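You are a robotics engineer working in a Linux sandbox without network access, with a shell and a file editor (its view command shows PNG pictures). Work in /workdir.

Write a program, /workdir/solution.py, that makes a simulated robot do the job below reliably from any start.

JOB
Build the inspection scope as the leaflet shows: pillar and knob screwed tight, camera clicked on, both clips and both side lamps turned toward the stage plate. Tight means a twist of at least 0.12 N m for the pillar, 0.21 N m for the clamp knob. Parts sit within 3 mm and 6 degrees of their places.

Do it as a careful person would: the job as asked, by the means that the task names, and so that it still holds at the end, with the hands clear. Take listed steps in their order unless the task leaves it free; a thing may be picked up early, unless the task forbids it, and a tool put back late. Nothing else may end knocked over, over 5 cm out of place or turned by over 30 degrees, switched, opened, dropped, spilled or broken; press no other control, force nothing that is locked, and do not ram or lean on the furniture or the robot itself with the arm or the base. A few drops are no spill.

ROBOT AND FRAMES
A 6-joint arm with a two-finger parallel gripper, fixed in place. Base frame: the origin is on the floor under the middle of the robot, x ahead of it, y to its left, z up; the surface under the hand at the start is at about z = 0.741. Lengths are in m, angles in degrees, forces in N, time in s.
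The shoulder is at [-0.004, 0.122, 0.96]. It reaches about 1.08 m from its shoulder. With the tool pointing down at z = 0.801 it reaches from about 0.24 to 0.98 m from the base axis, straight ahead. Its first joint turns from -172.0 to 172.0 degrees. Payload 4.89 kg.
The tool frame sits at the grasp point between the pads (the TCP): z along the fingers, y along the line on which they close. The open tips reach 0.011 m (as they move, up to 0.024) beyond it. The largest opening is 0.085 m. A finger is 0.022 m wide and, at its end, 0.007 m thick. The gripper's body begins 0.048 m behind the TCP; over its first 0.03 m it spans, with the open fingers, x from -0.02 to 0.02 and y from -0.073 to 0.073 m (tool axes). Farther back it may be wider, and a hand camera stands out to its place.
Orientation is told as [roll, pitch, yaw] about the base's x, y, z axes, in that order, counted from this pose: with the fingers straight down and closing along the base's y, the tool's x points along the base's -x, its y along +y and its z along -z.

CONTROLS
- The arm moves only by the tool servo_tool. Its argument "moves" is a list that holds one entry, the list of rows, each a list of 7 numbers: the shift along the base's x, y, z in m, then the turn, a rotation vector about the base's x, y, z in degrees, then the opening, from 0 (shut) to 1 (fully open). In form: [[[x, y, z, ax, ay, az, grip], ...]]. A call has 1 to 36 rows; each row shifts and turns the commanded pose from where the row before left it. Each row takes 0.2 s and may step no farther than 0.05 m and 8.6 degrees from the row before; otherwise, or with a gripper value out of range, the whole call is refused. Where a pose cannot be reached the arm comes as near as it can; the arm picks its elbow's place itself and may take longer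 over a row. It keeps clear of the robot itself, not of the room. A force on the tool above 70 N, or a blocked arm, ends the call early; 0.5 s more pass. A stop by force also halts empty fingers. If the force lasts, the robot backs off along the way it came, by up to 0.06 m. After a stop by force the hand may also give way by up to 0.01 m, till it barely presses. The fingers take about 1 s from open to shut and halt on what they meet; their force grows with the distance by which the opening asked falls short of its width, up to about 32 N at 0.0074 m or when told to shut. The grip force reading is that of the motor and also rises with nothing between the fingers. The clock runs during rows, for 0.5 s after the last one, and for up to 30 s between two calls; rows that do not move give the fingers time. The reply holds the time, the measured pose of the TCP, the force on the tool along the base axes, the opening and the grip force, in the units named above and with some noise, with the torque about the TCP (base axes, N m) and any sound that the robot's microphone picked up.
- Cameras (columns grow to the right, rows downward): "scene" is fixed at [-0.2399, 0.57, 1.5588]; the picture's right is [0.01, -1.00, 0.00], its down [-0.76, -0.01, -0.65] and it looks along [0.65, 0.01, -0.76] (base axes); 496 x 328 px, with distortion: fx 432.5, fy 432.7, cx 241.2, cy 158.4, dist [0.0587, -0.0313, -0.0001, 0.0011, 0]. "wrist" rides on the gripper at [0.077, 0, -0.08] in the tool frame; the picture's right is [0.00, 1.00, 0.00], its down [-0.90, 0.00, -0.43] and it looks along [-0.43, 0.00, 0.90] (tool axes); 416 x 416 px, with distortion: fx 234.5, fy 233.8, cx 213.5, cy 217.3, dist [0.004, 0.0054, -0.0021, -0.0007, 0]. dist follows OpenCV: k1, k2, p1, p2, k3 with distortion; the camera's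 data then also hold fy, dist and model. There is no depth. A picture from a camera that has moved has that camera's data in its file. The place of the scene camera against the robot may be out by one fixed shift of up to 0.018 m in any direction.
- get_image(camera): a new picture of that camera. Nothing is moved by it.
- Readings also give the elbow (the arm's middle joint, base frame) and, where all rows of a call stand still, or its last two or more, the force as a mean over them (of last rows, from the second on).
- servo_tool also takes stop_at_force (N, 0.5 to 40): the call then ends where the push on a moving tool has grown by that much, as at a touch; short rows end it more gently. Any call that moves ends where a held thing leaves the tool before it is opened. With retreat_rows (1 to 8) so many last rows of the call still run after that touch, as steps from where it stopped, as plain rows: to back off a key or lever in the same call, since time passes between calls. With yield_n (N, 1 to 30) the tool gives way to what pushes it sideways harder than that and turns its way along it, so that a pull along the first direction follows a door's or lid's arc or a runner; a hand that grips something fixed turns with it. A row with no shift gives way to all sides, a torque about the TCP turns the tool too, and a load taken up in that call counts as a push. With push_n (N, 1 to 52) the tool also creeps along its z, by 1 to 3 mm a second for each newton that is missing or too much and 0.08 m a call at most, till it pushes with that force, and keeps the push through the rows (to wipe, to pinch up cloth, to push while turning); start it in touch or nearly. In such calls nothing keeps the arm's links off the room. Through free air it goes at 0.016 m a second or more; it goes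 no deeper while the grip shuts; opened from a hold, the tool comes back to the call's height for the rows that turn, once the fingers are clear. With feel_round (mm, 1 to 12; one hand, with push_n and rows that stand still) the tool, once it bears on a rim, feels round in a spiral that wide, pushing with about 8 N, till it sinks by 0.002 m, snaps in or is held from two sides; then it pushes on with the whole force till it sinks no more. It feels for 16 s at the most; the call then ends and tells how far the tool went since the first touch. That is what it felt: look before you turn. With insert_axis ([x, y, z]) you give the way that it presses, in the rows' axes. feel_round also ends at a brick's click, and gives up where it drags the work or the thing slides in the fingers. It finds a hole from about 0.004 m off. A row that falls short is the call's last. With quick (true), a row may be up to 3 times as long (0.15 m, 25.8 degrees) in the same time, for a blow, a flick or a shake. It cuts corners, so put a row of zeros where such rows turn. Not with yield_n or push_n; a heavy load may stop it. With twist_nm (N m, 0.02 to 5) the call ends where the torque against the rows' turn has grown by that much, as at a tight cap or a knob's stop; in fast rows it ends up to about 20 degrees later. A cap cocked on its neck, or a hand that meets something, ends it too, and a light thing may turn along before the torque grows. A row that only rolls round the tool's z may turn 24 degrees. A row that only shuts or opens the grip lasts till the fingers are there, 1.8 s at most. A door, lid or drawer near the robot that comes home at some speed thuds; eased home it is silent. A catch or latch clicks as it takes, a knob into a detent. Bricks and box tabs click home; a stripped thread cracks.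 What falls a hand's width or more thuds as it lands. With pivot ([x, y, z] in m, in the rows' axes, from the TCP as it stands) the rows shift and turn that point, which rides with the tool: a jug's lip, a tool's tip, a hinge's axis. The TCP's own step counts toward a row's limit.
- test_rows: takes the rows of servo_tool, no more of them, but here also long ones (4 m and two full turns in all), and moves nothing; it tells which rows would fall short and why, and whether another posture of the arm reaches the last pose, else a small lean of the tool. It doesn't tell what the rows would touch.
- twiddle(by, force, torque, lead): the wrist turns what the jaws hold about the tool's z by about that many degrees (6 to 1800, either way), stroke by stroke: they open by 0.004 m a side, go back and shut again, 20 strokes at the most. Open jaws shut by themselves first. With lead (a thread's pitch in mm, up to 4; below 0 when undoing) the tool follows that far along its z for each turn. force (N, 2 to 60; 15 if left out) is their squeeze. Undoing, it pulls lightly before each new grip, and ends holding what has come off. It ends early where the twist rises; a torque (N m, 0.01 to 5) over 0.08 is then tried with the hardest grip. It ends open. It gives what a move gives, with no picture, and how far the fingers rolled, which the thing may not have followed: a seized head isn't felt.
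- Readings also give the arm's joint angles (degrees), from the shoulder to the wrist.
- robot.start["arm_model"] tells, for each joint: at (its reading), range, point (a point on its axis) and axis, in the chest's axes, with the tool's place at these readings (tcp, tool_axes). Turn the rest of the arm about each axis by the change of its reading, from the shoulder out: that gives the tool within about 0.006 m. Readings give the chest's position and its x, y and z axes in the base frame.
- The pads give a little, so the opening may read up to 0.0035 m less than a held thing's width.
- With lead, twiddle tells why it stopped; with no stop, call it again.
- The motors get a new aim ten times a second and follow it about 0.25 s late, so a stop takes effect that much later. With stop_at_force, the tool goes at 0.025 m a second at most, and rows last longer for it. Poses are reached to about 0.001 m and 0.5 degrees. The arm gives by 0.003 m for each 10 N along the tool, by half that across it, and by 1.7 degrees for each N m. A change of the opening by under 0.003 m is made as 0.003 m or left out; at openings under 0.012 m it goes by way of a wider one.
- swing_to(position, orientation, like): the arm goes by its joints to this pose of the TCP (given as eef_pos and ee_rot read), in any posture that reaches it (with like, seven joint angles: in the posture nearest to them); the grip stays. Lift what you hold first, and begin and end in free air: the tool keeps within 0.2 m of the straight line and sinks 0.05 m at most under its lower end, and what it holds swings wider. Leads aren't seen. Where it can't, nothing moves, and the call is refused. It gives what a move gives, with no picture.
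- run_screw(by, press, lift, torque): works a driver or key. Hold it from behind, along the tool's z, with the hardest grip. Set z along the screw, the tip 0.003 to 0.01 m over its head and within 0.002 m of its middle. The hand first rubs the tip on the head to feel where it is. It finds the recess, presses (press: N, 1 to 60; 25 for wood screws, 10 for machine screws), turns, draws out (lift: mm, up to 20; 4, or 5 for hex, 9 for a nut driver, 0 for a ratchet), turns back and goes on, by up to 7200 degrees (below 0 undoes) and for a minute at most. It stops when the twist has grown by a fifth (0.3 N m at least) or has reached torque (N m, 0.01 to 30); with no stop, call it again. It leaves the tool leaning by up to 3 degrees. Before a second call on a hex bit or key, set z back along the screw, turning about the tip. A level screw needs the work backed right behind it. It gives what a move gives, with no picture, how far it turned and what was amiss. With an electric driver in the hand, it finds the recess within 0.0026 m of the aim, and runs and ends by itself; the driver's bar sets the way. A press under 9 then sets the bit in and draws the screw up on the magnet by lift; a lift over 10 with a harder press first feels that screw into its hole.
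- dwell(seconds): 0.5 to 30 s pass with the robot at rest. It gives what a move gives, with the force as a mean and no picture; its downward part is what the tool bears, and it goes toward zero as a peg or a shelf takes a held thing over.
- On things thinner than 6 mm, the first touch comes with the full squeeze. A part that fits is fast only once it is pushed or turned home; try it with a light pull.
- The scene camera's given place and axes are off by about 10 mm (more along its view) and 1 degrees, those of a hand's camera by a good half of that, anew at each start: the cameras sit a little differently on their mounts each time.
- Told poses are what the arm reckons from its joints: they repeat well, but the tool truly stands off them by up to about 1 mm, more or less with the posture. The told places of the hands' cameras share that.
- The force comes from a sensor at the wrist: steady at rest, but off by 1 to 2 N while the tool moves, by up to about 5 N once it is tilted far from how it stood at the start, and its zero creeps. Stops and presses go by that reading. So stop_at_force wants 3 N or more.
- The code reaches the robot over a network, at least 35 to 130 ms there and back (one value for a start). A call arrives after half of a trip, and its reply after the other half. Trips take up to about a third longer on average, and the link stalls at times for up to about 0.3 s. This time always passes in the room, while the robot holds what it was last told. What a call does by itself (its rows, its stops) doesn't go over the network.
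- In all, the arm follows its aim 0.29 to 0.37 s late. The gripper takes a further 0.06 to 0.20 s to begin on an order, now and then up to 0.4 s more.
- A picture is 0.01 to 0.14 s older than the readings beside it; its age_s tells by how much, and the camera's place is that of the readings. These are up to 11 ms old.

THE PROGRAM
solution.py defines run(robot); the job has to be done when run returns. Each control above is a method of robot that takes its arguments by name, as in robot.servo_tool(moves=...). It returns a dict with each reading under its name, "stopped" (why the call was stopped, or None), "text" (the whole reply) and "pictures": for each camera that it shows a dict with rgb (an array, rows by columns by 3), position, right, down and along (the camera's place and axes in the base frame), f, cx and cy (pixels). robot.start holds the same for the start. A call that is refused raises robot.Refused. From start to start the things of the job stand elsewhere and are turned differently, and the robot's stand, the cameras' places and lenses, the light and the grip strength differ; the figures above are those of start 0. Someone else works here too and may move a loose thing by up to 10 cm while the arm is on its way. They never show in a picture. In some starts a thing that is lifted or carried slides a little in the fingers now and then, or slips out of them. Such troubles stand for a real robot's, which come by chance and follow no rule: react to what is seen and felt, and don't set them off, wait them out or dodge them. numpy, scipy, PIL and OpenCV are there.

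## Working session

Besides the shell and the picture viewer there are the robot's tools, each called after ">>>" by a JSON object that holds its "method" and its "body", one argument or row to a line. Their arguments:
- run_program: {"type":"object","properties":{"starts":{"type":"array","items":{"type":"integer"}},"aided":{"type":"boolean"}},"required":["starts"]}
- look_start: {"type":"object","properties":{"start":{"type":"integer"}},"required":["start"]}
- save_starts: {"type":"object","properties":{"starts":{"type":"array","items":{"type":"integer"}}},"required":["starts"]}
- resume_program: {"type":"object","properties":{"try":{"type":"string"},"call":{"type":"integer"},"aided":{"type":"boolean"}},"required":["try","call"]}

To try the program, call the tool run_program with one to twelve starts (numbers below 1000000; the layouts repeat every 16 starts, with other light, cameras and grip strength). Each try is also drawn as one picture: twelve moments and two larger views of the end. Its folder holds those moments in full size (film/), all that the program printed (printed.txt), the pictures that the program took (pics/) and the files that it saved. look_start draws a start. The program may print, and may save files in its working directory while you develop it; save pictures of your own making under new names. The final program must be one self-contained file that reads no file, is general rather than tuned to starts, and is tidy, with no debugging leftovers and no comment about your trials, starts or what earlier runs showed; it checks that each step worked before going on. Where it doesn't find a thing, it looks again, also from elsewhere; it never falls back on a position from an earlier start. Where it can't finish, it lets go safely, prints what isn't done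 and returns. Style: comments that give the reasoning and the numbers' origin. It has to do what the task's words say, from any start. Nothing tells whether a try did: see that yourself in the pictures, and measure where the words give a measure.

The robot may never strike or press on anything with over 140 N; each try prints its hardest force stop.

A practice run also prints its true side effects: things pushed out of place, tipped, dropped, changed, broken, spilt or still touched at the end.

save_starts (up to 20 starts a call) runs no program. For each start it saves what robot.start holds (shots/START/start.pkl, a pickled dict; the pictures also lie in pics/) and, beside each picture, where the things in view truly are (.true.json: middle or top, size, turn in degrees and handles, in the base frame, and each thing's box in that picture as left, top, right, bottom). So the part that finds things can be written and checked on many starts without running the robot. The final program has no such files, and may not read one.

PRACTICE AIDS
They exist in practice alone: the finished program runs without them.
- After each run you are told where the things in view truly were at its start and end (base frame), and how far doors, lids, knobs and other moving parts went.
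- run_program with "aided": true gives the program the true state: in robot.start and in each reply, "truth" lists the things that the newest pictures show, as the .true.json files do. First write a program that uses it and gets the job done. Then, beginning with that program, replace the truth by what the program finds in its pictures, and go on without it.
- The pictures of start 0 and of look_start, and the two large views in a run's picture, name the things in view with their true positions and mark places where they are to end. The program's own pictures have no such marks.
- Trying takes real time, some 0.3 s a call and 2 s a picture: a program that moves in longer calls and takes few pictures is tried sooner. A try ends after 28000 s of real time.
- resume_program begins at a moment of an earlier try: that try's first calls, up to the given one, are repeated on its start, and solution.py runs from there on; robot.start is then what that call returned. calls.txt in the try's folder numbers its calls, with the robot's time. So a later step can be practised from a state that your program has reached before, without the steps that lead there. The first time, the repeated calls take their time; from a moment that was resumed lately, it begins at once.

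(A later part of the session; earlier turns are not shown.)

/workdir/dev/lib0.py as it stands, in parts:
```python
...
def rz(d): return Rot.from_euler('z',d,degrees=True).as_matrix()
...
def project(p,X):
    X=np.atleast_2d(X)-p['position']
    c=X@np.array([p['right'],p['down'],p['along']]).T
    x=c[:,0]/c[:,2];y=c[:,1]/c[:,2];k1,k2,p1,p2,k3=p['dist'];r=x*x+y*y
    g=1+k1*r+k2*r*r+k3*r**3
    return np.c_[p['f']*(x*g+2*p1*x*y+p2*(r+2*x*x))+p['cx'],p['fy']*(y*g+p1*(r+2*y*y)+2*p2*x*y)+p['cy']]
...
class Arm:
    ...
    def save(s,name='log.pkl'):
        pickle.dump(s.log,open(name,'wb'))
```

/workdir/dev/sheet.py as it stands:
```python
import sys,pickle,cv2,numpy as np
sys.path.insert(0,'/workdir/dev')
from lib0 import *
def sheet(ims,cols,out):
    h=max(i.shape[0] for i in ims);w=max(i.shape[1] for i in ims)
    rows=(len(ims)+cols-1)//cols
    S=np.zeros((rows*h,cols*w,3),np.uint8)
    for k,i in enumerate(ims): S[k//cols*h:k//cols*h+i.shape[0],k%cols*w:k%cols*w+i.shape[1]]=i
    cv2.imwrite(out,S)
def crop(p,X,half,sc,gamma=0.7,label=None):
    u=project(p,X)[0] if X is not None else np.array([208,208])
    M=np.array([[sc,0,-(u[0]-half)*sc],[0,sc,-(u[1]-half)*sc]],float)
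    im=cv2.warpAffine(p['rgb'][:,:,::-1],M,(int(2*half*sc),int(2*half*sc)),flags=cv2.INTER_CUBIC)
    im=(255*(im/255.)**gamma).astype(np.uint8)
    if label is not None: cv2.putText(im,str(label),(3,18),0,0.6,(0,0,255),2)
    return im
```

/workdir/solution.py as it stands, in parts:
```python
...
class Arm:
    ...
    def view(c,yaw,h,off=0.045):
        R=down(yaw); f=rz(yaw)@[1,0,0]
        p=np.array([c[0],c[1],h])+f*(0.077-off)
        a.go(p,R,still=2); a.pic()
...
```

```bash
cd /workdir; cat >> dev/sheet.py <<'EOF'
def ortho(p,c,yaw,z,half,res,gamma=0.7,grid=0.01,label=None):
    hx,hy=(half,half) if np.isscalar(half) else half
    xs=np.arange(-hx,hx,res)+res/2; ys=-(np.arange(-hy,hy,res)+res/2)
    X,Y=np.meshgrid(xs,ys); W=np.stack([X,Y,0*X],-1).reshape(-1,3)@rz(yaw).T+[c[0],c[1],z]
    uv=project(p,W).reshape(len(ys),len(xs),2).astype(np.float32)
    im=cv2.remap(p['rgb'][:,:,::-1],uv[...,0],uv[...,1],cv2.INTER_CUBIC)
    im=(255*(im/255.)**gamma).astype(np.uint8)
    if grid:
        for gx in np.arange(-int(hx/grid),int(hx/grid)+1):
            for gy in np.arange(-int(hy/grid),int(hy/grid)+1):
                cv2.circle(im,(int((gx*grid+hx)/res),int((hy-gy*grid)/res)),2 if gx%5==0 and gy%5==0 else 1,(0,0,255) if gx and gy else (255,0,0),-1)
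    if label is not None: cv2.putText(im,str(label),(3,18),0,0.6,(0,0,255),2)
    return im
EOF
python3 - <<'EOF'
import sys;sys.path.insert(0,'dev')
from sheet import *
L=pickle.load(open('runs/004_start7/log.pkl','rb'))
P=[r['pictures']['wrist'] for r in L]
sheet([ortho(P[i],(0.75,0.014),-90,0.754,(0.1,0.115),0.00033) for i in (7,8,9,10,11,6)],3,'v/a.png')
EOF
```

```text
(no output)
```

View /workdir/v/a.png

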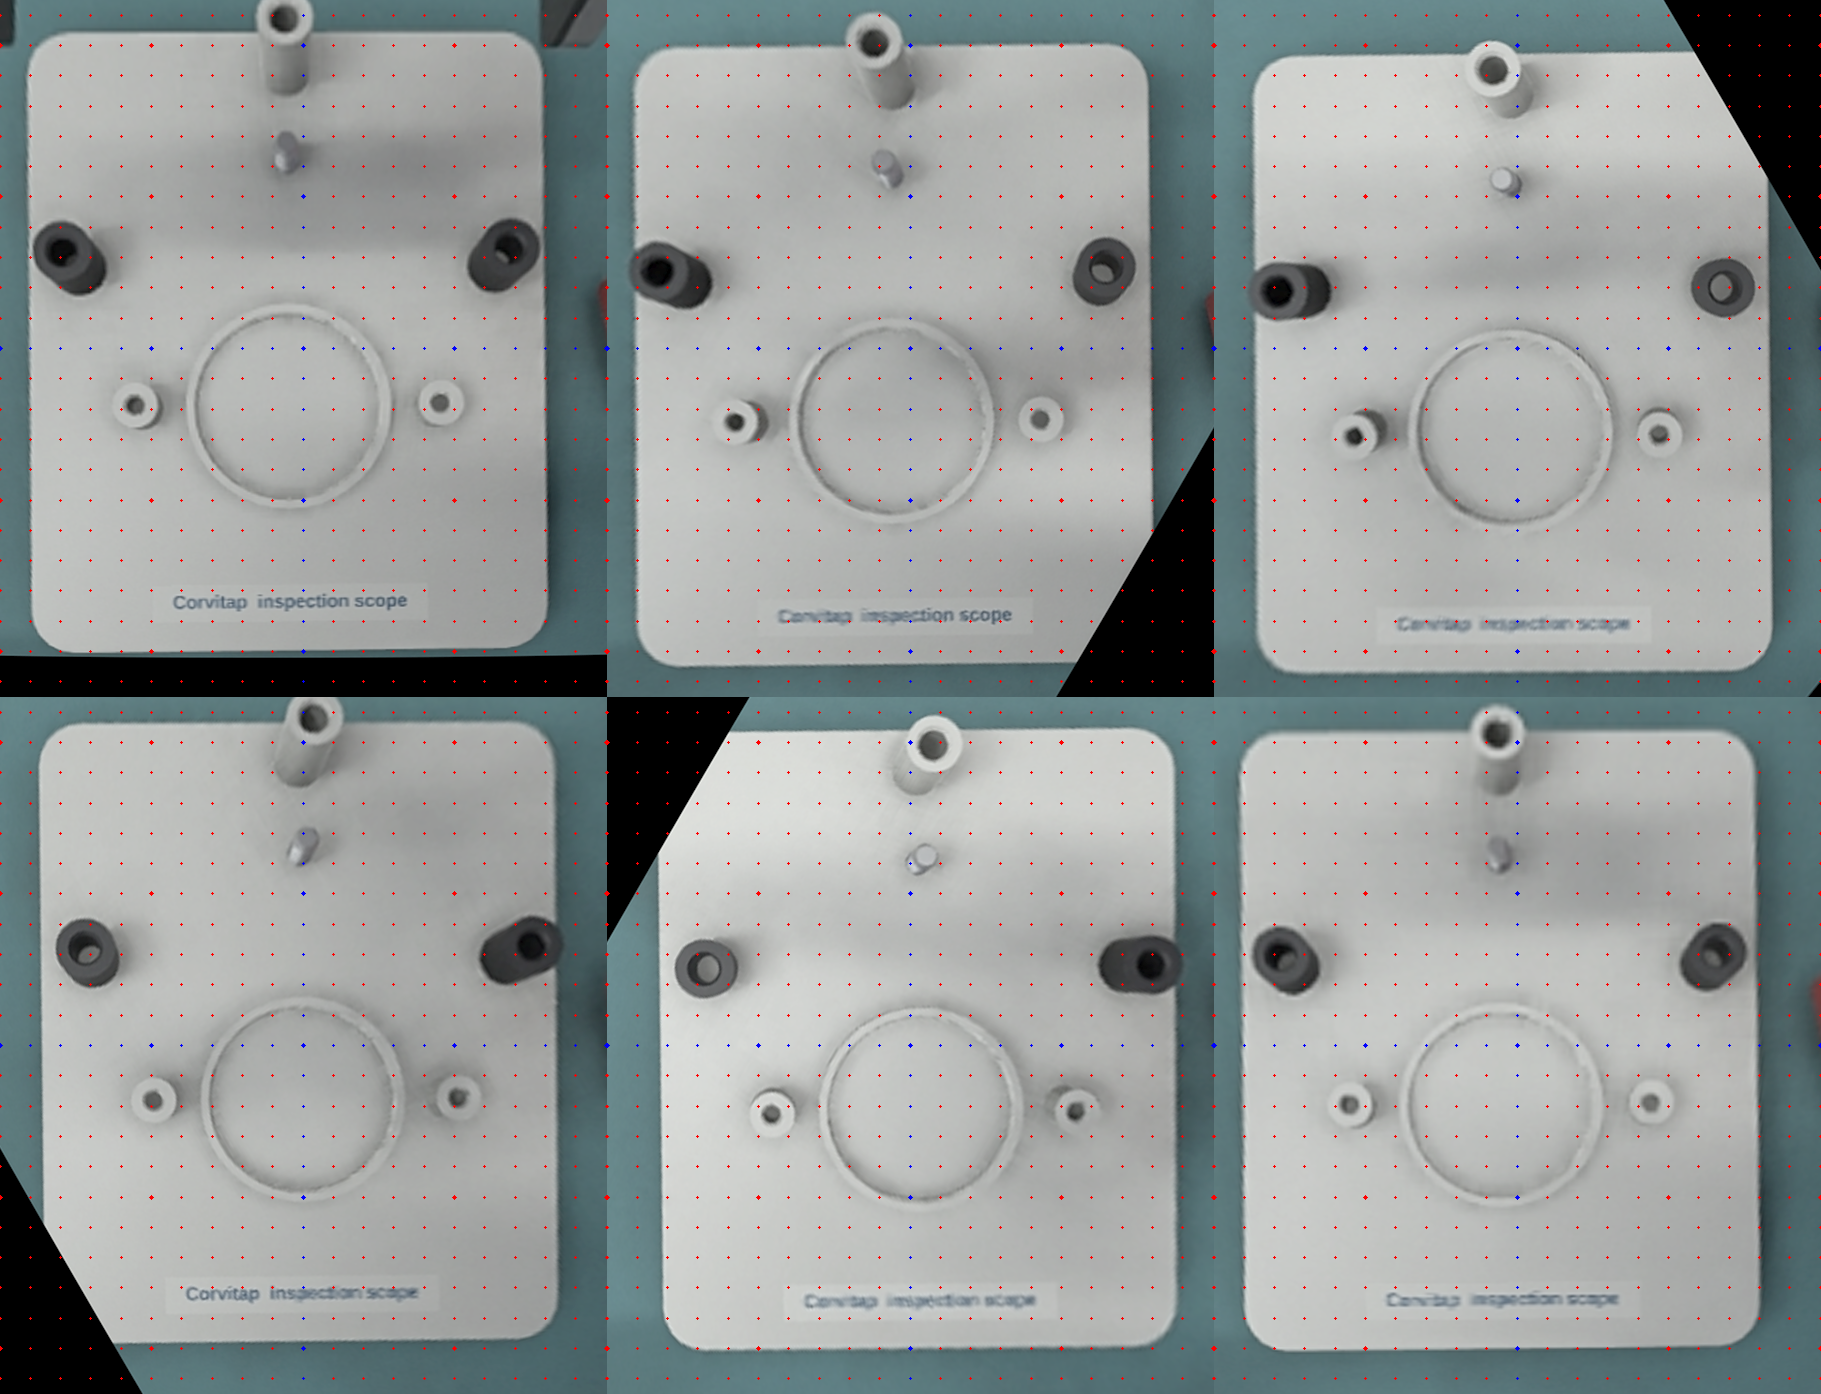

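```bash
cd /workdir; mkdir -p src; cat > src/10_geometry.py <<'EOF'
import cv2
import numpy as np
from scipy import ndimage
from scipy.spatial import cKDTree
from scipy.spatial.transform import Rotation

MM = 0.001
X, Y, Z = np.eye(3)


# ---------------------------------------------------------------- poses (4 x 4 matrices)

def unit(v):
    v = np.asarray(v, float)
    return v / np.maximum(np.linalg.norm(v, axis=-1, keepdims=True), 1e-12)


def pose(p=(0, 0, 0), R=None):
    T = np.eye(4)
    T[:3, 3] = p
    if R is not None:
        T[:3, :3] = R
    return T


def shift(x=0.0, y=0.0, z=0.0):
    return pose((x, y, z))


def turn(axis, degrees):
    return pose(R=Rotation.from_rotvec(unit(axis) * np.radians(degrees)).as_matrix())


def inv(T):
    return pose(-T[:3, :3].T @ T[:3, 3], T[:3, :3].T)


def apply(T, points):
    return np.asarray(points, float) @ T[:3, :3].T + T[:3, 3]


def twisted(T, step):
    """T after a small step (shift, rotation vector) in its own axes."""
    return T @ pose(step[:3], Rotation.from_rotvec(step[3:]).as_matrix())


def step_between(A, B):
    """The step that takes A to B, the reverse of twisted."""
    D = inv(A) @ B
    return np.r_[D[:3, 3], Rotation.from_matrix(D[:3, :3]).as_rotvec()]


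def angle_between(a, b):
    return float(np.degrees(np.arctan2(np.linalg.norm(np.cross(a, b)), np.dot(a, b))))


def tilt_of(T):
    return angle_between(T[:3, 2], Z)


def yaw_of(T):
    return float(np.degrees(np.arctan2(T[1, 0], T[0, 0])))


def wrap(degrees):
    return (degrees + 180.0) % 360.0 - 180.0


def aligned(T, axis, about=(0, 0, 0)):
    """T with its z laid along axis by the shortest turn about one of its own points."""
    w = np.cross(T[:3, 2], axis)
    w = w if np.linalg.norm(w) > 1e-9 else T[:3, 0]
    R = turn(w, angle_between(T[:3, 2], axis))[:3, :3] @ T[:3, :3]
    return pose(apply(T, about) - R @ np.asarray(about, float), R)
EOF
cat > src/20_shapes.py <<'EOF'


# ---------------------------------------------------------------- shapes
# A solid is a grid of points, rows along its profile and columns round it, given in mm.

def lathe(profile, at=(0, 0, 0), lean=0.0):
    """A turned solid. The profile (radius, height) runs outward at the foot, then up, then inward."""
    profile = np.array(profile, float)
    n = 48 if profile[:, 0].max() > 17 else 32 if profile[:, 0].max() > 6 else 20
    a = np.arange(n) * 2 * np.pi / n
    r = profile[:, :1] * (1 + 0.25 * (np.pi / n) ** 2)      # centres the polygon on the true circle
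    grid = np.stack([r * np.cos(a), r * np.sin(a), profile[:, 1:] + 0 * a], -1)
    return apply(pose(at) @ turn(Y, lean), grid)


def tube(bore, outer, z0, z1, at=(0, 0, 0), chamfer=0.0):
    top = [(bore + chamfer, z1), (bore, z1 - chamfer)] if chamfer else [(bore, z1)]
    return lathe([(bore, z0), (outer, z0), (outer, z1)] + top + [(bore, z0)], at)


def block(xs, ys, zs, corner=0.0):
    """A box whose upright edges may be rounded."""
    outline = []
    for k, (i, j) in enumerate(((1, 1), (0, 1), (0, 0), (1, 0))):
        middle = np.array([xs[i], ys[j]]) - corner * (np.array([i, j]) * 2 - 1)
        for a in np.radians(90 * k + (np.linspace(0, 90, 6) if corner else np.zeros(1))):
            outline.append(middle + corner * np.array([np.cos(a), np.sin(a)]))
    outline = np.array(outline)
    centre = outline * 0 + outline.mean(0)
    rows = ((centre, zs[0]), (outline, zs[0]), (outline, zs[1]), (centre, zs[1]))
    return np.array([np.c_[xy, np.full(len(xy), z)] for xy, z in rows], float)


def hose(path, radius):
    """A round rod along a path of (x, z) points."""
    path = np.array([(x, 0, z) for x, z in path], float)
    across = np.cross(Y, unit(np.gradient(path, axis=0)))
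    a = np.arange(16)[None, :, None] * np.pi / 8
    return path[:, None] + radius * (across[:, None] * np.cos(a) + Y * np.sin(a))


def within(points, grid, margin):
    """Which points lie inside the outline of an upright solid, seen from above."""
    hull = cv2.convexHull(grid.reshape(-1, 3)[:, :2].astype(np.float32))
    return np.array([cv2.pointPolygonTest(hull, (float(x), float(y)), True) > -margin for x, y, _ in points])


class Shape:
    """A part's model: triangles (to tell what hides what), points on its edges (to fit it to
    pictures) and points on its skin (for colours and clearances). solids: (colour, grid) pairs;
    fused: the solids are one flat casting, so their edges end where they run into each other."""

    def __init__(self, solids, fused=False, pitch=1.5):
        edges, triangles, skins = [], [], []
        for k, (colour, grid) in enumerate(solids):
            a, b, c, d = grid[:-1], np.roll(grid, -1, 1)[:-1], np.roll(grid, -1, 1)[1:], grid[1:]
            normal = unit(np.cross(c - a, d - b))
            tri = np.r_[np.stack([a, b, c], 2).reshape(-1, 3, 3), np.stack([a, c, d], 2).reshape(-1, 3, 3)]
            cross = np.cross(tri[:, 1] - tri[:, 0], tri[:, 2] - tri[:, 0])
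            area = np.linalg.norm(cross, axis=1) / 2
            triangles.append(tri[area > 1e-6])
            skins.append(self._skin(tri, cross, area, 1.7 * pitch, k))
            first = 0 if np.allclose(grid[0], grid[-1]) else 1
            start = np.r_[a[first:].reshape(-1, 3), a.reshape(-1, 3)]
            end = np.r_[b[first:].reshape(-1, 3), d.reshape(-1, 3)]
            n1 = np.r_[normal[first:].reshape(-1, 3), normal.reshape(-1, 3)]
            n2 = np.r_[np.roll(normal, 1, 0)[first:].reshape(-1, 3), np.roll(normal, 1, 1).reshape(-1, 3)]
            length = np.linalg.norm(end - start, axis=1)
            real = (length > 1e-6) & ((n1 * n2).sum(1) < 0.9999)
            count = np.ceil(length / pitch).astype(int) * real
            i = np.repeat(np.arange(len(count)), count)
            along = (np.arange(len(i)) - np.repeat(np.cumsum(count) - count, count) + 0.5) / count[i]
            points = start[i] + (end - start)[i] * along[:, None]
            keep = np.ones(len(i), bool)
            for other in (g for j, (_, g) in enumerate(solids) if fused and j != k):
                keep &= ~within(points, other, 0.05)
            edges.append(np.c_[points * MM, unit(end - start)[i], n1[i], n2[i], length[i] / count[i] * MM,
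                               np.full(len(i), k)][keep])
        e, s = np.concatenate(edges), np.concatenate(skins)
        self.points, self.tangents, self.n1, self.n2 = e[:, 0:3], e[:, 3:6], e[:, 6:9], e[:, 9:12]
        self.lengths, self.solid = e[:, 12], e[:, 13].astype(int)
        self.sharp = (self.n1 * self.n2).sum(1) < np.cos(np.radians(35))
        self.lottery = (np.arange(len(e)) * 0.6180339887) % 1.0      # thins edge points out evenly
        self.triangles = np.concatenate(triangles) * MM
        self.skin, self.skin_normals, self.skin_solid = s[:, :3] * MM, s[:, 3:6], s[:, 6].astype(int)
        self.colours = np.array([colour for colour, _ in solids])
        self.corners = np.unique(self.triangles.reshape(-1, 3).round(5), axis=0)
        self.middle = (self.corners.min(0) + self.corners.max(0)) / 2
        self.radius = np.linalg.norm(self.corners - self.middle, axis=1).max()

    @staticmethod
    def _skin(tri, cross, area, pitch, solid):
        n = max(8, int(area.sum() / pitch ** 2))
        k = np.arange(n) + 0.5
        i = np.searchsorted(np.cumsum(area), k / n * area.sum())
        u, v = np.sqrt((k * 0.7548776662) % 1.0)[:, None], ((k * 0.5698402910) % 1.0)[:, None]
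        points = tri[i, 0] * (1 - u) + tri[i, 1] * u * (1 - v) + tri[i, 2] * u * v
        return np.c_[points, unit(cross[i]), np.full(n, solid)]

    def hides(self, eye, points):
        """Which points the shape hides from the eye (all in its own frame)."""
        rays = points - eye
        reach = np.linalg.norm(rays, axis=1)
        near = np.linalg.norm(np.cross(rays / reach[:, None], self.middle - eye), axis=1) < self.radius
        hidden = np.zeros(len(points), bool)
        if near.any():
            a, b, c = (self.triangles[:, k] - eye for k in range(3))
            bc = np.cross(b, c)
            det = (a * bc).sum(1)
            f = det < -1e-13                                 # the triangles that face the eye
            a, b, c, det = a[f], b[f], c[f], det[f, None]
            r = rays[near].astype(np.float32)
            u, v, w = (r @ (m / det).T.astype(np.float32) for m in (bc[f], np.cross(c, a), np.cross(a, b)))
            ahead = (1 + 0.6 * MM / reach[near, None]).astype(np.float32)
            hidden[near] = ((np.minimum(np.minimum(u, v), w) >= 0) & (u + v + w > ahead)).any(1)
        return hidden
EOF
cat > dev/vis.py <<'EOF'
import sys,pickle,glob
sys.path.insert(0,'/workdir/dev')
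import numpy as np, cv2
np.set_printoptions(precision=4,suppress=True,linewidth=200)
for f in sorted(glob.glob('/workdir/src/*.py')):
    exec(compile(open(f).read(),f,'exec'),globals())
from sheet import sheet
def show(view,centre,half,sc,bodies=(),label=None,gamma=0.65,others=(),matches=None):
    u=view.project(np.array([centre]))[0] if centre is not None else np.array([208,208.])
    M=np.array([[sc,0,-(u[0]-half)*sc],[0,sc,-(u[1]-half)*sc]],float)
    im=cv2.warpAffine(view.rgb[:,:,::-1],M,(int(2*half*sc),int(2*half*sc)),flags=cv2.INTER_CUBIC)
    im=(255*(im/255.)**gamma).astype(np.uint8)
    for b in bodies:
        e=visible_edges(view,b,[o for o in list(bodies)+list(others) if o is not b],2.0)
        for q,s in zip(e.uv@M[:,:2].T+M[:,2],e.outline):
            cv2.circle(im,(int(q[0]*8),int(q[1]*8)),7,(0,255,0) if s else (0,0,255),-1,cv2.LINE_AA,3)
    if label is not None: cv2.putText(im,str(label),(3,18),0,0.55,(0,255,255),2)
    return im
EOF
cat > src/40_fit.py <<'EOF'


# ---------------------------------------------------------------- pictures, and fitting shapes to them

class View:
    """A picture with its camera. told is the camera's pose as the robot gives it, mount the
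    correction to that, and blind the pixels that the fingers cover."""

    def __init__(self, picture, mount=None, blind=None):
        axes = np.array([picture["right"], picture["down"], picture["along"]], float).T
        self.told = pose(picture["position"], Rotation.from_matrix(axes).as_matrix())
        self.T = self.told if mount is None else self.told @ mount
        self.rgb = np.asarray(picture["rgb"], np.uint8)
        self.focal = np.array([picture["f"], picture.get("fy", picture["f"])], float)
        self.centre = np.array([picture["cx"], picture["cy"]], float)
        self.dist = np.array(picture.get("dist", np.zeros(5)), float)
        self.smooth = cv2.GaussianBlur(self.rgb.astype(np.float32), (0, 0), 0.6)
        self.blind = np.zeros(self.rgb.shape[:2], bool) if blind is None else blind

    @property
    def eye(self):
        return self.T[:3, 3]

    def pixels(self, c):
        """Pixels of points given in the camera's frame."""
        depth = np.maximum(c[..., 2], 1e-3)
        x, y = np.clip(c[..., 0] / depth, -1.8, 1.8), np.clip(c[..., 1] / depth, -1.8, 1.8)
        k1, k2, p1, p2, k3 = self.dist
        r = np.minimum(x * x + y * y, 2.2)
        g = 1 + r * (k1 + r * (k2 + r * k3))
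        return np.stack([x * g + 2 * p1 * x * y + p2 * (r + 2 * x * x),
                         y * g + 2 * p2 * x * y + p1 * (r + 2 * y * y)], -1) * self.focal + self.centre

    def project(self, points):
        return self.pixels(apply(inv(self.T), points))

    def rays(self, uv):
        K = np.array([[self.focal[0], 0, self.centre[0]], [0, self.focal[1], self.centre[1]], [0, 0, 1]])
        xy = cv2.undistortPoints(np.asarray(uv, float).reshape(-1, 1, 2), K, self.dist).reshape(-1, 2)
        return np.c_[xy, np.ones(len(xy))] @ self.T[:3, :3].T

    def on_level(self, uv, z):
        rays = self.rays(uv)
        return self.eye + rays * ((z - self.eye[2]) / np.minimum(rays[:, 2], -1e-3))[:, None]

    def shows(self, uv, border=3):
        h, w = self.blind.shape
        u, v = np.round(uv[..., 0]).astype(int), np.round(uv[..., 1]).astype(int)
        inside = (u >= border) & (u < w - border) & (v >= border) & (v < h - border)
        return inside & ~self.blind[np.clip(v, 0, h - 1), np.clip(u, 0, w - 1)]


def sample(image, uv):
    """The image's values at an array of pixel places."""
    flat = uv.reshape(-1, 2).astype(np.float32)
    padded = np.r_[flat, np.zeros((-len(flat) % 512 + 512, 2), np.float32)].reshape(-1, 512, 2)
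    values = cv2.remap(image, padded, None, cv2.INTER_LINEAR, borderMode=cv2.BORDER_REPLICATE)
    return values.reshape((-1,) + image.shape[2:])[:len(flat)].reshape(uv.shape[:-1] + image.shape[2:])


class Body:
    """A shape at a pose."""

    def __init__(self, shape, T, name=""):
        self.shape, self.T, self.name = shape, T, name

    @property
    def middle(self):
        return apply(self.T, self.shape.middle)

    def hides(self, eye, points):
        back = inv(self.T)
        return self.shape.hides(apply(back, eye), apply(back, points))


class Edges:
    """The edge points of a body that a view shows: index into the shape, pixel, normal in the
    picture (outward on the outline), and whether the point is on an outline."""

    def __init__(self, index, uv, normal, outline):
        self.index, self.uv, self.normal, self.outline = index, uv, normal, outline


def visible_edges(view, body, others=(), spacing=2.5):
    s, C = body.shape, inv(view.T) @ body.T
    eye = inv(C)[:3, 3]
    sight = eye - s.points
    front1, front2 = (sight * s.n1).sum(1) > 0, (sight * s.n2).sum(1) > 0
    i = np.nonzero((front1 != front2) | (s.sharp & front1 & front2))[0]
    c = apply(C, s.points[i])
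    uv = view.pixels(c)
    along = view.pixels(c + s.tangents[i] @ C[:3, :3].T * 0.1 * MM) - uv
    size = np.linalg.norm(along, axis=1) * s.lengths[i] / (0.1 * MM)
    keep = (s.lottery[i] < size / spacing) & view.shows(uv) & (c[:, 2] > 0.02)
    keep[keep] = ~s.hides(eye, s.points[i[keep]])
    for other in others:
        keep[keep] = ~other.hides(view.eye, apply(body.T, s.points[i[keep]]))
    i, c, uv, along = i[keep], c[keep], uv[keep], unit(along[keep])
    normal = np.c_[along[:, 1], -along[:, 0]]
    outward = view.pixels(c + (s.n1[i] + s.n2[i]) @ C[:3, :3].T * 0.1 * MM) - uv
    normal *= np.where((normal * outward).sum(1) < 0, -1.0, 1.0)[:, None]
    return Edges(i, uv, normal, (front1 != front2)[i])


def steps_across(view, e, reach):
    """Looks along each edge point's normal. Gives the offsets (pixels) and contrasts of the
    three strongest steps of colour within reach."""
    t = np.arange(-reach - 1.0, reach + 1.01, 0.5)
    line = e.uv[:, None] + e.normal[:, None] * t[None, :, None]
    side = e.normal[:, None, ::-1] * (0.8, -0.8)
    profile = (sample(view.smooth, line + side) + sample(view.smooth, line - side)) / 2
    slope = np.linalg.norm(profile[:, 2:] - profile[:, :-2], axis=2)
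    level = profile[:, 1:-1].mean(2)
    left, mid, right = slope[:, :-2], slope[:, 1:-1], slope[:, 2:]
    contrast = mid / (level[:, 1:-1] + 25.0) * ((mid > left) & (mid >= right)) * view.shows(line[:, 2:-2], 1)
    offset = t[2:-2] + 0.25 * np.clip((left - right) / np.minimum(left - 2 * mid + right, -1e-6), -1, 1)
    best = np.argsort(-contrast, axis=1)[:, :3]
    return np.take_along_axis(offset, best, 1), np.take_along_axis(contrast, best, 1)


class Match:
    """A body's edges in one view, with the steps of colour near them."""

    def __init__(self, view, body, others, reach):
        self.view, self.body = view, body
        self.e = visible_edges(view, body, others)
        self.points = body.shape.points[self.e.index]
        self.offsets, contrast = steps_across(view, self.e, reach)
        self.trust = contrast ** 2 / (contrast ** 2 + 0.07 ** 2)      # grain alone gives about 0.02

    def equations(self, scale):
        """Residuals (pixels) to the likeliest step, their weights, and their derivatives by a
        small step of the body and of the camera, each in its own axes."""
        C = inv(self.view.T) @ self.body.T
        c = apply(C, self.points)
        moved = ((self.view.pixels(c) - self.e.uv) * self.e.normal).sum(1)
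        residuals = self.offsets - moved[:, None]
        weights = self.trust / (1 + (residuals / scale) ** 2) ** 2
        k = np.arange(len(c)), weights.argmax(1)
        g = self.e.normal * self.view.focal / c[:, 2:]
        g = np.c_[g, -(g * c[:, :2]).sum(1) / c[:, 2]]
        gb = g @ C[:3, :3]
        return residuals[k], weights[k], np.c_[gb, np.cross(self.points, gb)], -np.c_[g, np.cross(c, g)]


# Neighbouring edge points share their errors, so each counts as if it were good to a pixel only.
def spread(mm, degrees):
    """The weight matrix of a belief about a pose: its spreads along and about the body's axes."""
    return np.diag(1 / np.r_[np.ones(3) * mm * MM, np.radians(np.ones(3) * degrees)] ** 2)


def fit(body, views, others=(), weight=None, belief=None, reaches=(6, 3, 2)):
    """Moves the body until its edges lie on the pictures' edges, held toward the believed pose
    by weight. Gives the share of its edge points that found their edge."""
    belief = body.T if belief is None else belief
    weight = spread(10, 20) if weight is None else weight
    for reach in reaches:
        matches = [Match(view, body, others, reach) for view in views]
        for scale in np.geomspace(reach, reach / 2.5, 4):
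            H, b = weight.copy(), -weight @ step_between(belief, body.T)
            for m in matches:
                r, w, J, _ = m.equations(scale)
                H += (J.T * w) @ J
                b += (J.T * w) @ r
            body.T = twisted(body.T, np.linalg.solve(H, b))
    found = np.concatenate([m.equations(1.2)[1] for m in matches])
    return float(found.sum() / max(len(found), 12))
EOF
cat > src/30_models.py <<'EOF'


BASE = Shape([("white", block((-85, 85), (-102, 102), (-12, 0), 14)),
              ("white", tube(30, 33.3, 0, 3, (0, -22, 0))),
              ("steel", lathe([(0, 0), (4, 0), (4, 11), (3, 12), (0, 12)], (0, 58, 0))),
              ("white", tube(4.4, 8, 0, 24, (0, 88, 0)))]
             + [("white", tube(3, 7.3, 0, 9, (s * 50, -22, 0))) for s in (1, -1)]
             + [("black", tube(4.4, 9.5, 0, 16, (s * 68, 24, 0))) for s in (1, -1)])
EOF
cat > dev/cal.py <<'EOF'
exec(open('/workdir/dev/vis.py').read())
def bundle(views,bodies,mount,reaches=(12,8,5,3,2,2),vs=(0.3,0.05),pairs=None,fixmount=False,verbose=True):
    nb=len(bodies);nv=len(views);D=[np.eye(4) for v in views]
    for reach in reaches:
        for v,d in zip(views,D): v.T=v.told@mount@d
        ms=[(i,j,Match(v,b,[o for o in bodies if o is not b],reach)) for i,v in enumerate(views) for j,b in enumerate(bodies) if pairs is None or (i,j) in pairs]
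        for scale in np.geomspace(reach,reach/2.5,4):
            n=6*(1+nb+nv);H=np.zeros((n,n));g=np.zeros(n)
            H[:6,:6]+=spread(10,2) if not fixmount else spread(1e-3,1e-3)
            for j in range(nb): H[6+6*j:12+6*j,6+6*j:12+6*j]+=spread(20,20)
            for i in range(nv):
                k=6*(1+nb+i);W=spread(*vs);H[k:k+6,k:k+6]+=W;g[k:k+6]-=W@step_between(np.eye(4),D[i])
            for i,j,m in ms:
                r,w,Jb,Jc=m.equations(scale)
                idx=np.r_[0:6,6+6*j:12+6*j,6*(1+nb+i):6*(2+nb+i)];J=np.c_[Jc,Jb,Jc]
                H[np.ix_(idx,idx)]+=(J.T*w)@J;g[idx]+=(J.T*w)@r
            x=np.linalg.solve(H,g)
            mount=twisted(mount,x[:6])
            for j,b in enumerate(bodies): b.T=twisted(b.T,x[6+6*j:12+6*j])
            for i,v in enumerate(views):
                D[i]=twisted(D[i],x[6*(1+nb+i):6*(2+nb+i)]);v.T=v.told@mount@D[i]
    if verbose:
        print('mount',fmt(mount))
        for b in bodies: print(b.name,b.T[:3,3],'yaw %.2f tilt %.2f'%(yaw_of(b.T),tilt_of(b.T)))
        for i in range(nv): print(i,fmt(D[i]),[round(float(m.equations(1.2)[1].mean()),2) for a,j,m in ms if a==i and len(m.points)])
    return mount
def fmt(T):
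    s=step_between(np.eye(4),T); return np.round(np.r_[s[:3]*1000,np.degrees(s[3:])],2)
def rings(shape,bodies_views,solids,axes=None):
    """For each circle of the lathe solids: measured change of radius, height, and centre."""
    out={}
    for body,v,others in bodies_views:
        m=Match(v,body,others,2.5); r,w,J,_=m.equations(0.9)
        for k,at in solids.items():
            q=(m.points-np.array(at)*MM)/MM; rad=np.hypot(q[:,0],q[:,1]); t=shape.tangents[m.e.index]
            for i in np.nonzero(shape.solid[m.e.index]==k)[0]:
                key=(k,round(rad[i]*2)/2 if abs(t[i,2])<0.1 else round(rad[i]),round(q[i,2],1) if abs(t[i,2])<0.1 else -99)
                g=J[i,:3]*MM
                out.setdefault(key,[]).append([g[:2]@q[i,:2]/rad[i],g[2],g[0],g[1],r[i],w[i]])
    for key in sorted(out):
        a=np.array(out[key]);J=a[:,:4];w=a[:,5]
        if w.sum()<8: continue
        H=(J.T*w)@J+np.eye(4)*0.5
        print(key,'n',len(a),'w %.2f'%w.mean(),'dr,dz,dx,dy',np.round(np.linalg.solve(H,(J.T*w)@a[:,4]),2),'sd',np.round(0.5*np.sqrt(np.diag(np.linalg.inv(H))),2)[:2])
def load(run):
    L=pickle.load(open(glob.glob(f'/workdir/runs/{run}*/log.pkl')[0],'rb'))
    return [r['pictures'].get('wrist') for r in L]
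def openblind():
    m=np.zeros((416,416),np.uint8)
    cv2.fillPoly(m,[np.array([(0,330),(60,320),(95,270),(135,262),(142,300),(100,416),(0,416)]),np.array([(416,330),(385,320),(350,270),(305,262),(298,300),(345,416),(416,416)])],1)
    m[408:]=1
    return m>0
EOF
cat > dev/t1.py <<'EOF'
exec(open('/workdir/dev/cal.py').read())
A=load('004');B=load('005')
bl=openblind()
V=[View(p,blind=bl) for p in [A[i] for i in (1,4,6,7,8,9,10,11)]+[B[i] for i in (0,1,12,24,26)]]
b=Body(BASE,shift(.75,.014,.754)@turn(Z,-90),'base')
mount=bundle(V,[b],np.eye(4),vs=(0.4,0.1))
rings(BASE,[(b,v,[]) for v in V],{1:(0,-22,0),2:(0,58,0),3:(0,88,0),4:(50,-22,0),5:(-50,-22,0),6:(68,24,0),7:(-68,24,0)})
sheet([show(V[i],b.T[:3,3],150,3,[b]) for i in (3,5,8,9)],2,'v/a.png')
np.save('dev/mount7.npy',mount)
EOF
time python3 dev/t1.py
```

```text
mount [-2.44 -2.71 -1.68 -0.18 -0.34 -0.09]
base [0.7499 0.0155 0.7543] yaw -89.55 tilt 0.09
0 [ 0.03  0.11 -0.   -0.01  0.01  0.  ] [0.63]
1 [-0.09  0.21 -0.14 -0.05  0.01 -0.  ] [0.69]
2 [-0.05  0.15 -0.1  -0.05 -0.01  0.02] [0.68]
3 [ 0.12  0.01  0.16 -0.01 -0.02  0.  ] [0.65]
4 [-0.12 -0.19  0.12 -0.03  0.01  0.01] [0.61]
5 [-0.24  0.01  0.   -0.    0.01 -0.04] [0.63]
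6 [ 0.02  0.01  0.13 -0.03  0.01  0.01] [0.62]
7 [ 0.12  0.03  0.09  0.03 -0.    0.02] [0.62]
8 [-0.04 -0.64 -0.2  -0.02  0.01 -0.  ] [0.58]
9 [ 0.62  0.67 -0.15  0.18  0.02 -0.02] [0.37]
10 [-0.36 -0.12  0.32 -0.07 -0.03  0.06] [0.53]
11 [-0.02 -0.13  0.    0.06 -0.02 -0.02] [0.64]
12 [ 0.03 -0.11 -0.23  0.    0.01 -0.03] [0.62]
(1, 30.0, np.float64(0.0)) n 762 w 0.36 dr,dz,dx,dy [ 0.11 -0.24  0.06 -0.01] sd [0.04 0.11]
(1, 30.0, np.float64(3.0)) n 1012 w 0.38 dr,dz,dx,dy [ 0.22 -0.43 -0.31 -0.02] sd [0.02 0.07]
(1, 33.5, np.float64(0.0)) n 232 w 0.50 dr,dz,dx,dy [-0.27 -0.4   0.04 -0.03] sd [0.06 0.21]
(1, 33.5, np.float64(3.0)) n 1100 w 0.46 dr,dz,dx,dy [-0.15  0.25  0.08 -0.01] sd [0.02 0.06]
(2, 3.0, np.float64(12.0)) n 81 w 0.41 dr,dz,dx,dy [-0.06  0.02  0.1   0.26] sd [0.08 0.21]
(2, 4, -99) n 59 w 0.49 dr,dz,dx,dy [ 0.02 -0.2  -0.    0.31] sd [0.08 0.36]
(2, 4.0, np.float64(0.0)) n 55 w 0.41 dr,dz,dx,dy [-0.02 -0.17 -0.05  0.43] sd [0.13 0.35]
(2, 4.0, np.float64(11.0)) n 119 w 0.46 dr,dz,dx,dy [-0.01 -0.16  0.05  0.19] sd [0.06 0.18]
(3, 4.5, np.float64(24.0)) n 120 w 0.37 dr,dz,dx,dy [ 0.05 -0.15 -0.05 -0.18] sd [0.06 0.19]
(3, 8, -99) n 150 w 0.45 dr,dz,dx,dy [-0.04  0.   -0.05  0.12] sd [0.06 0.71]
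(3, 8.0, np.float64(0.0)) n 107 w 0.46 dr,dz,dx,dy [-0.2   0.24  0.1   0.3 ] sd [0.12 0.27]
(3, 8.0, np.float64(24.0)) n 237 w 0.57 dr,dz,dx,dy [ 0.  -0.5  0.1  0.1] sd [0.03 0.12]
(4, 3.0, np.float64(9.0)) n 136 w 0.19 dr,dz,dx,dy [-0.19  0.03 -0.21 -0.02] sd [0.09 0.22]
(4, 7, -99) n 56 w 0.16 dr,dz,dx,dy [0.1  0.   0.02 0.08] sd [0.11 0.71]
(4, 7.5, np.float64(0.0)) n 121 w 0.29 dr,dz,dx,dy [-0.17  0.04 -0.32 -0.06] sd [0.13 0.28]
(4, 7.5, np.float64(9.0)) n 282 w 0.18 dr,dz,dx,dy [ 0.02  0.11 -0.33 -0.04] sd [0.05 0.15]
(5, 3.0, np.float64(9.0)) n 107 w 0.23 dr,dz,dx,dy [ 0.01  0.17  0.29 -0.05] sd [0.05 0.21]
(5, 7, -99) n 46 w 0.26 dr,dz,dx,dy [-0.05 -0.    0.02  0.08] sd [0.13 0.71]
(5, 7.5, np.float64(0.0)) n 113 w 0.36 dr,dz,dx,dy [-0.12  0.05  0.26  0.03] sd [0.15 0.25]
(5, 7.5, np.float64(9.0)) n 245 w 0.13 dr,dz,dx,dy [-0.06  0.03  0.56  0.07] sd [0.07 0.18]
(6, 4.5, np.float64(0.0)) n 21 w 0.49 dr,dz,dx,dy [-0.01  0.26  0.34  0.33] sd [0.22 0.64]
(6, 4.5, np.float64(16.0)) n 160 w 0.35 dr,dz,dx,dy [ 0.03 -0.2  -0.02  0.  ] sd [0.05 0.14]
(6, 9.5, np.float64(0.0)) n 163 w 0.18 dr,dz,dx,dy [-0.59  0.09  0.36  0.13] sd [0.13 0.27]
(6, 9.5, np.float64(16.0)) n 361 w 0.27 dr,dz,dx,dy [-0.25 -0.48 -0.06  0.  ] sd [0.04 0.12]
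(6, 10, -99) n 107 w 0.36 dr,dz,dx,dy [-0.34 -0.01  0.21  0.13] sd [0.05 0.71]
(7, 4.5, np.float64(0.0)) n 20 w 0.68 dr,dz,dx,dy [-0.09  0.42 -0.09  0.26] sd [0.21 0.61]
(7, 4.5, np.float64(16.0)) n 155 w 0.40 dr,dz,dx,dy [ 0.16 -0.33 -0.16  0.03] sd [0.05 0.15]
(7, 9.5, np.float64(0.0)) n 155 w 0.26 dr,dz,dx,dy [-0.57 -0.43 -0.12  0.3 ] sd [0.11 0.2 ]
(7, 9.5, np.float64(16.0)) n 312 w 0.34 dr,dz,dx,dy [-0.26 -0.17  0.05 -0.12] sd [0.04 0.09]
(7, 10, -99) n 96 w 0.48 dr,dz,dx,dy [-0.25 -0.01 -0.23  0.04] sd [0.06 0.71]
real	0m1.396s
user	0m2.032s
sys	0m0.463s
```

View /workdir/v/a.png

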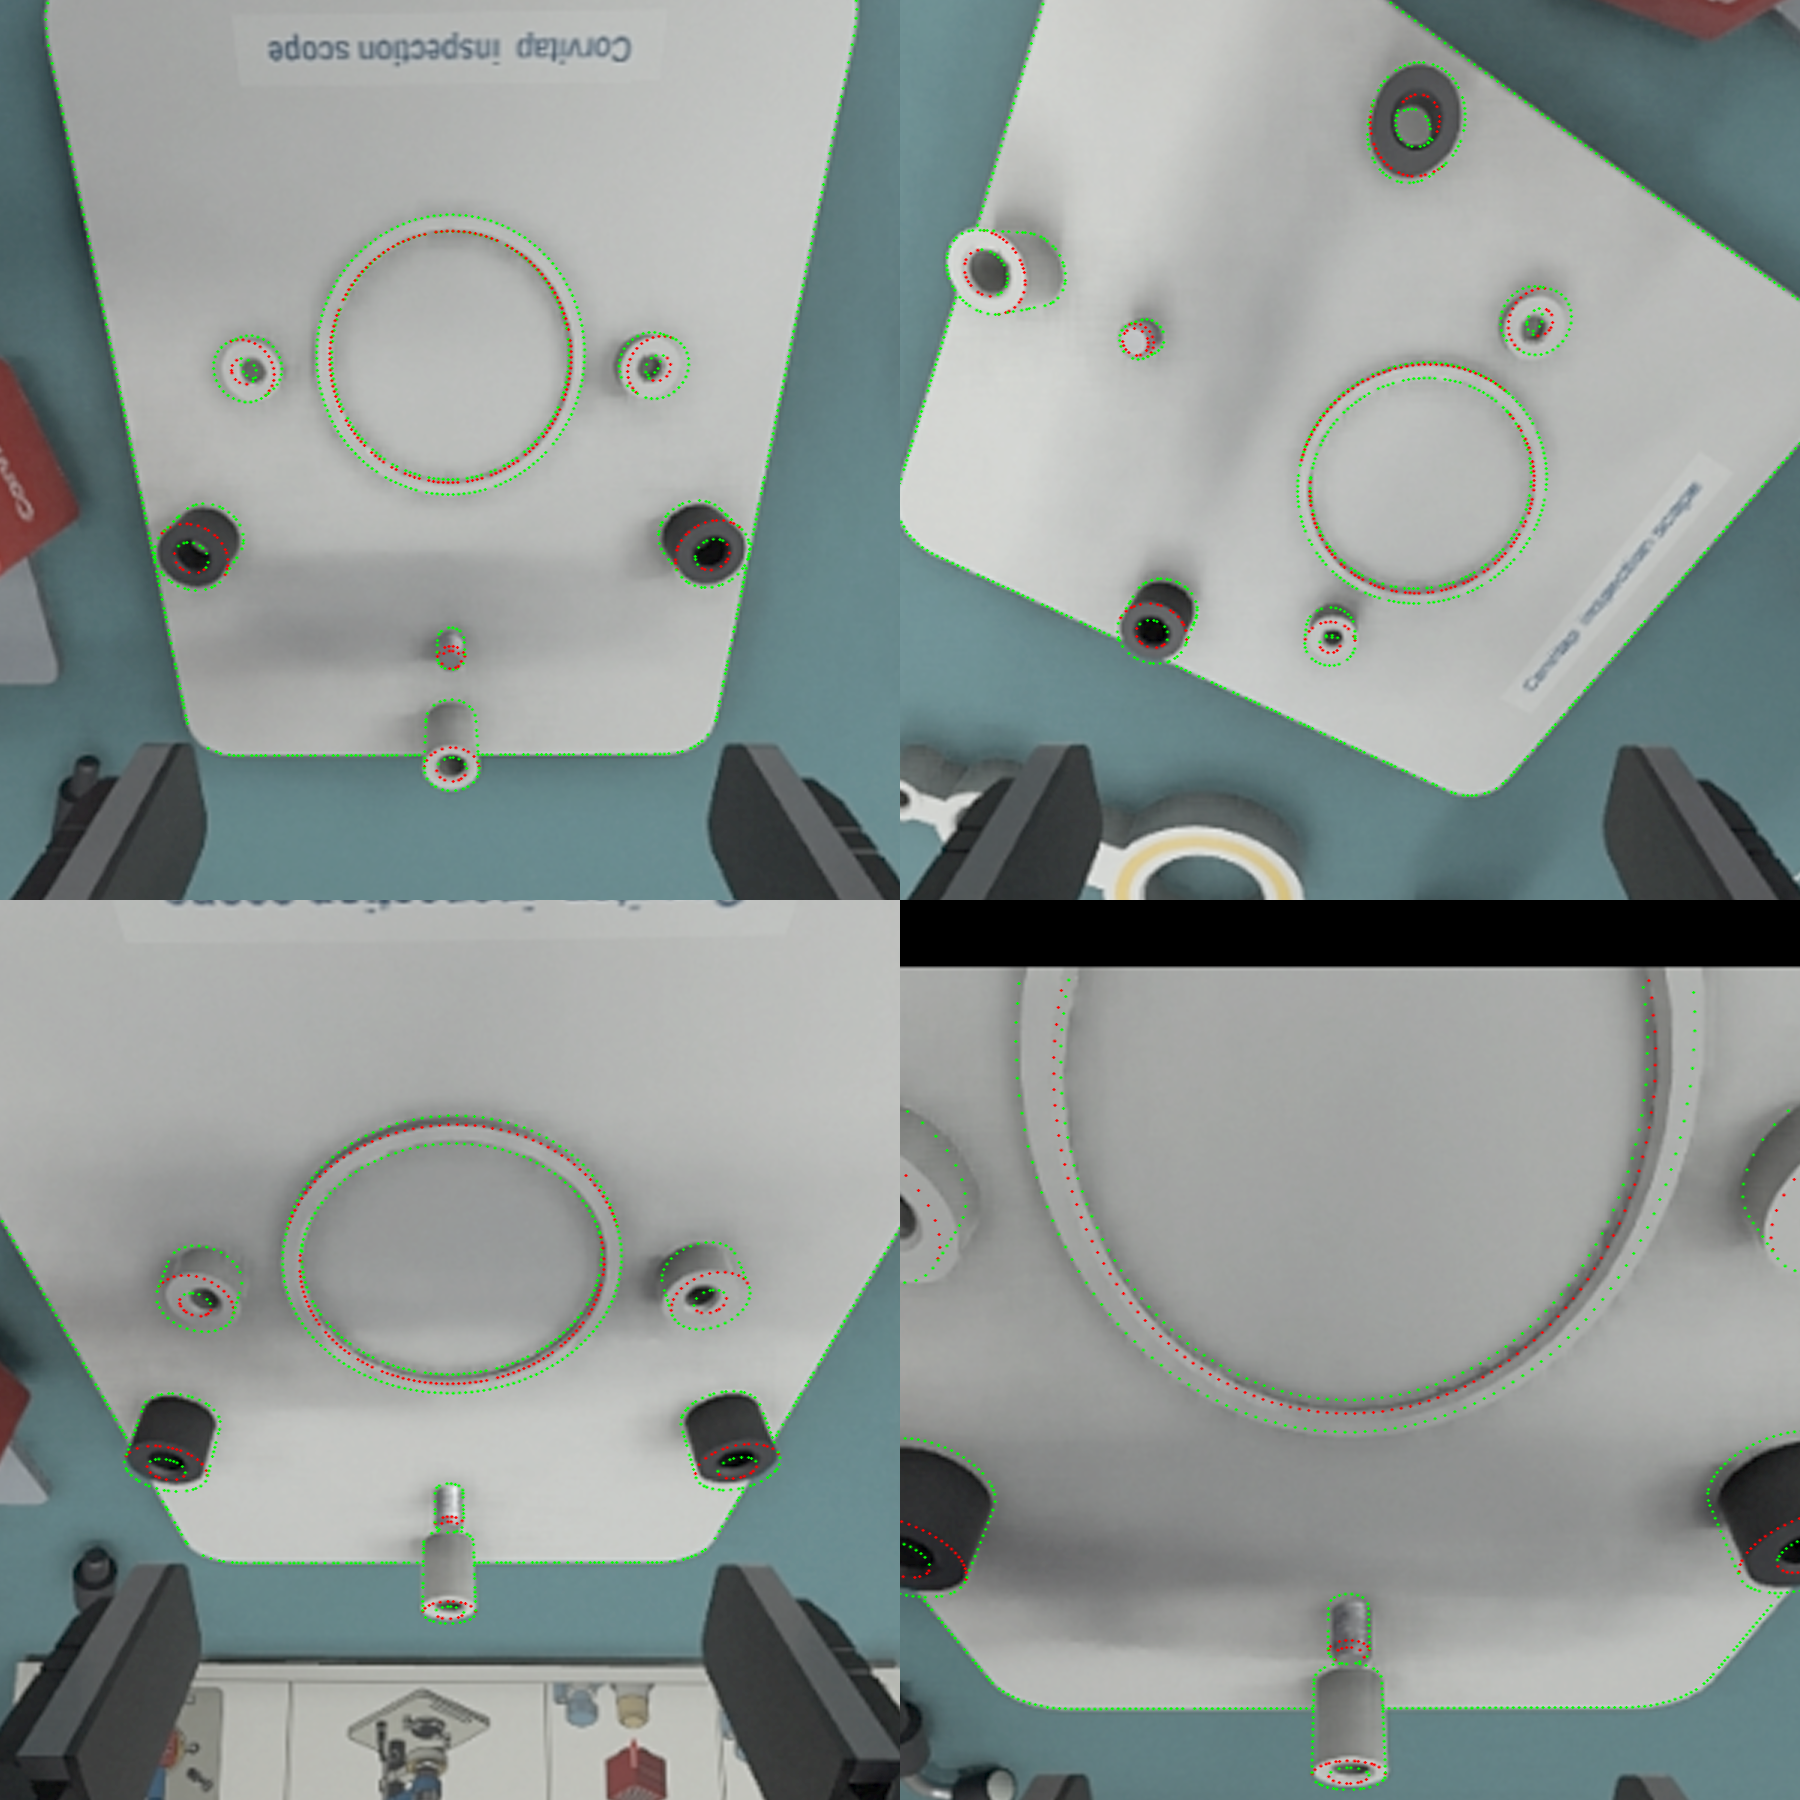

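```bash
cd /workdir; cat >> dev/cal.py <<'EOF'
def plane(view,o,ex,ey,xr,yr,res=0.15,label=None,gamma=0.6):
    xs=np.arange(*xr,res)+res/2; ys=np.arange(yr[1],yr[0],-res)-res/2
    A,B=np.meshgrid(xs,ys); W=np.array(o)+A[...,None]*MM*ex+B[...,None]*MM*ey
    uv=view.project(W.reshape(-1,3)).reshape(len(ys),len(xs),2).astype(np.float32)
    im=cv2.remap(view.rgb[:,:,::-1],uv[...,0],uv[...,1],cv2.INTER_CUBIC); im=(255*(im/255.)**gamma).astype(np.uint8)
    for gx in range(-200,200,5):
        for gy in range(-200,200,5):
            cv2.circle(im,(int((gx-xr[0])/res),int((yr[1]-gy)/res)),2 if gx%10==0 and gy%10==0 else 1,(0,0,255) if gx and gy else (255,255,0),-1)
    if label is not None: cv2.putText(im,str(label),(3,18),0,0.55,(0,255,255),2)
    return im
def side(view,o,xr,yr,**k):
    d=np.array(o)-view.eye; ex=unit(np.cross(d,Z)); return plane(view,o,ex,Z,xr,yr,**k)
EOF
cat > dev/t2.py <<'EOF'
exec(open('/workdir/dev/cal.py').read())
A=load('004');B=load('005');M=np.load('dev/mount7.npy')
a=lambda i:View(A[i],M); b=lambda i:View(B[i],M)
ims=[side(b(2),(.614,.1775,.742),(-32,32),(-15,110),res=0.14),
 side(b(8),(.796,-.321,.847),(-32,32),(-65,60),res=0.14),
 side(b(8),(.796,-.257,.847),(-32,32),(-65,60),res=0.14),
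 side(b(9),(.796,-.257,.747),(-32,32),(-15,110),res=0.14)]
cv2.imwrite('v/a.png',np.hstack(ims))
ims=[side(b(10),(.958,-.305,.742),(-25,25),(-12,52),res=0.11),side(b(7),(.729,-.395,.742),(-25,25),(-15,49),res=0.11),
 side(b(6),(.586,-.321,.747),(-25,25),(-15,49),res=0.11),side(b(4),(.575,-.052,.742),(-25,25),(-15,49),res=0.11),
 plane(a(49),(.897,-.109,.749),X,Y,(-40,40),(-50,52),res=0.175),plane(a(43),(.575,-.052,.746),X,Y,(-25,25),(-32,32),res=0.11),
 plane(a(19),(.753,.187,.760),-Y,X,(-40,40),(-5,97),res=0.175),plane(a(31),(.614,.1775,.836),X,Y,(-25,25),(-32,32),res=0.11)]
sheet(ims,4,'v/b.png')
EOF
python3 dev/t2.py
```

```text
(no output)
```

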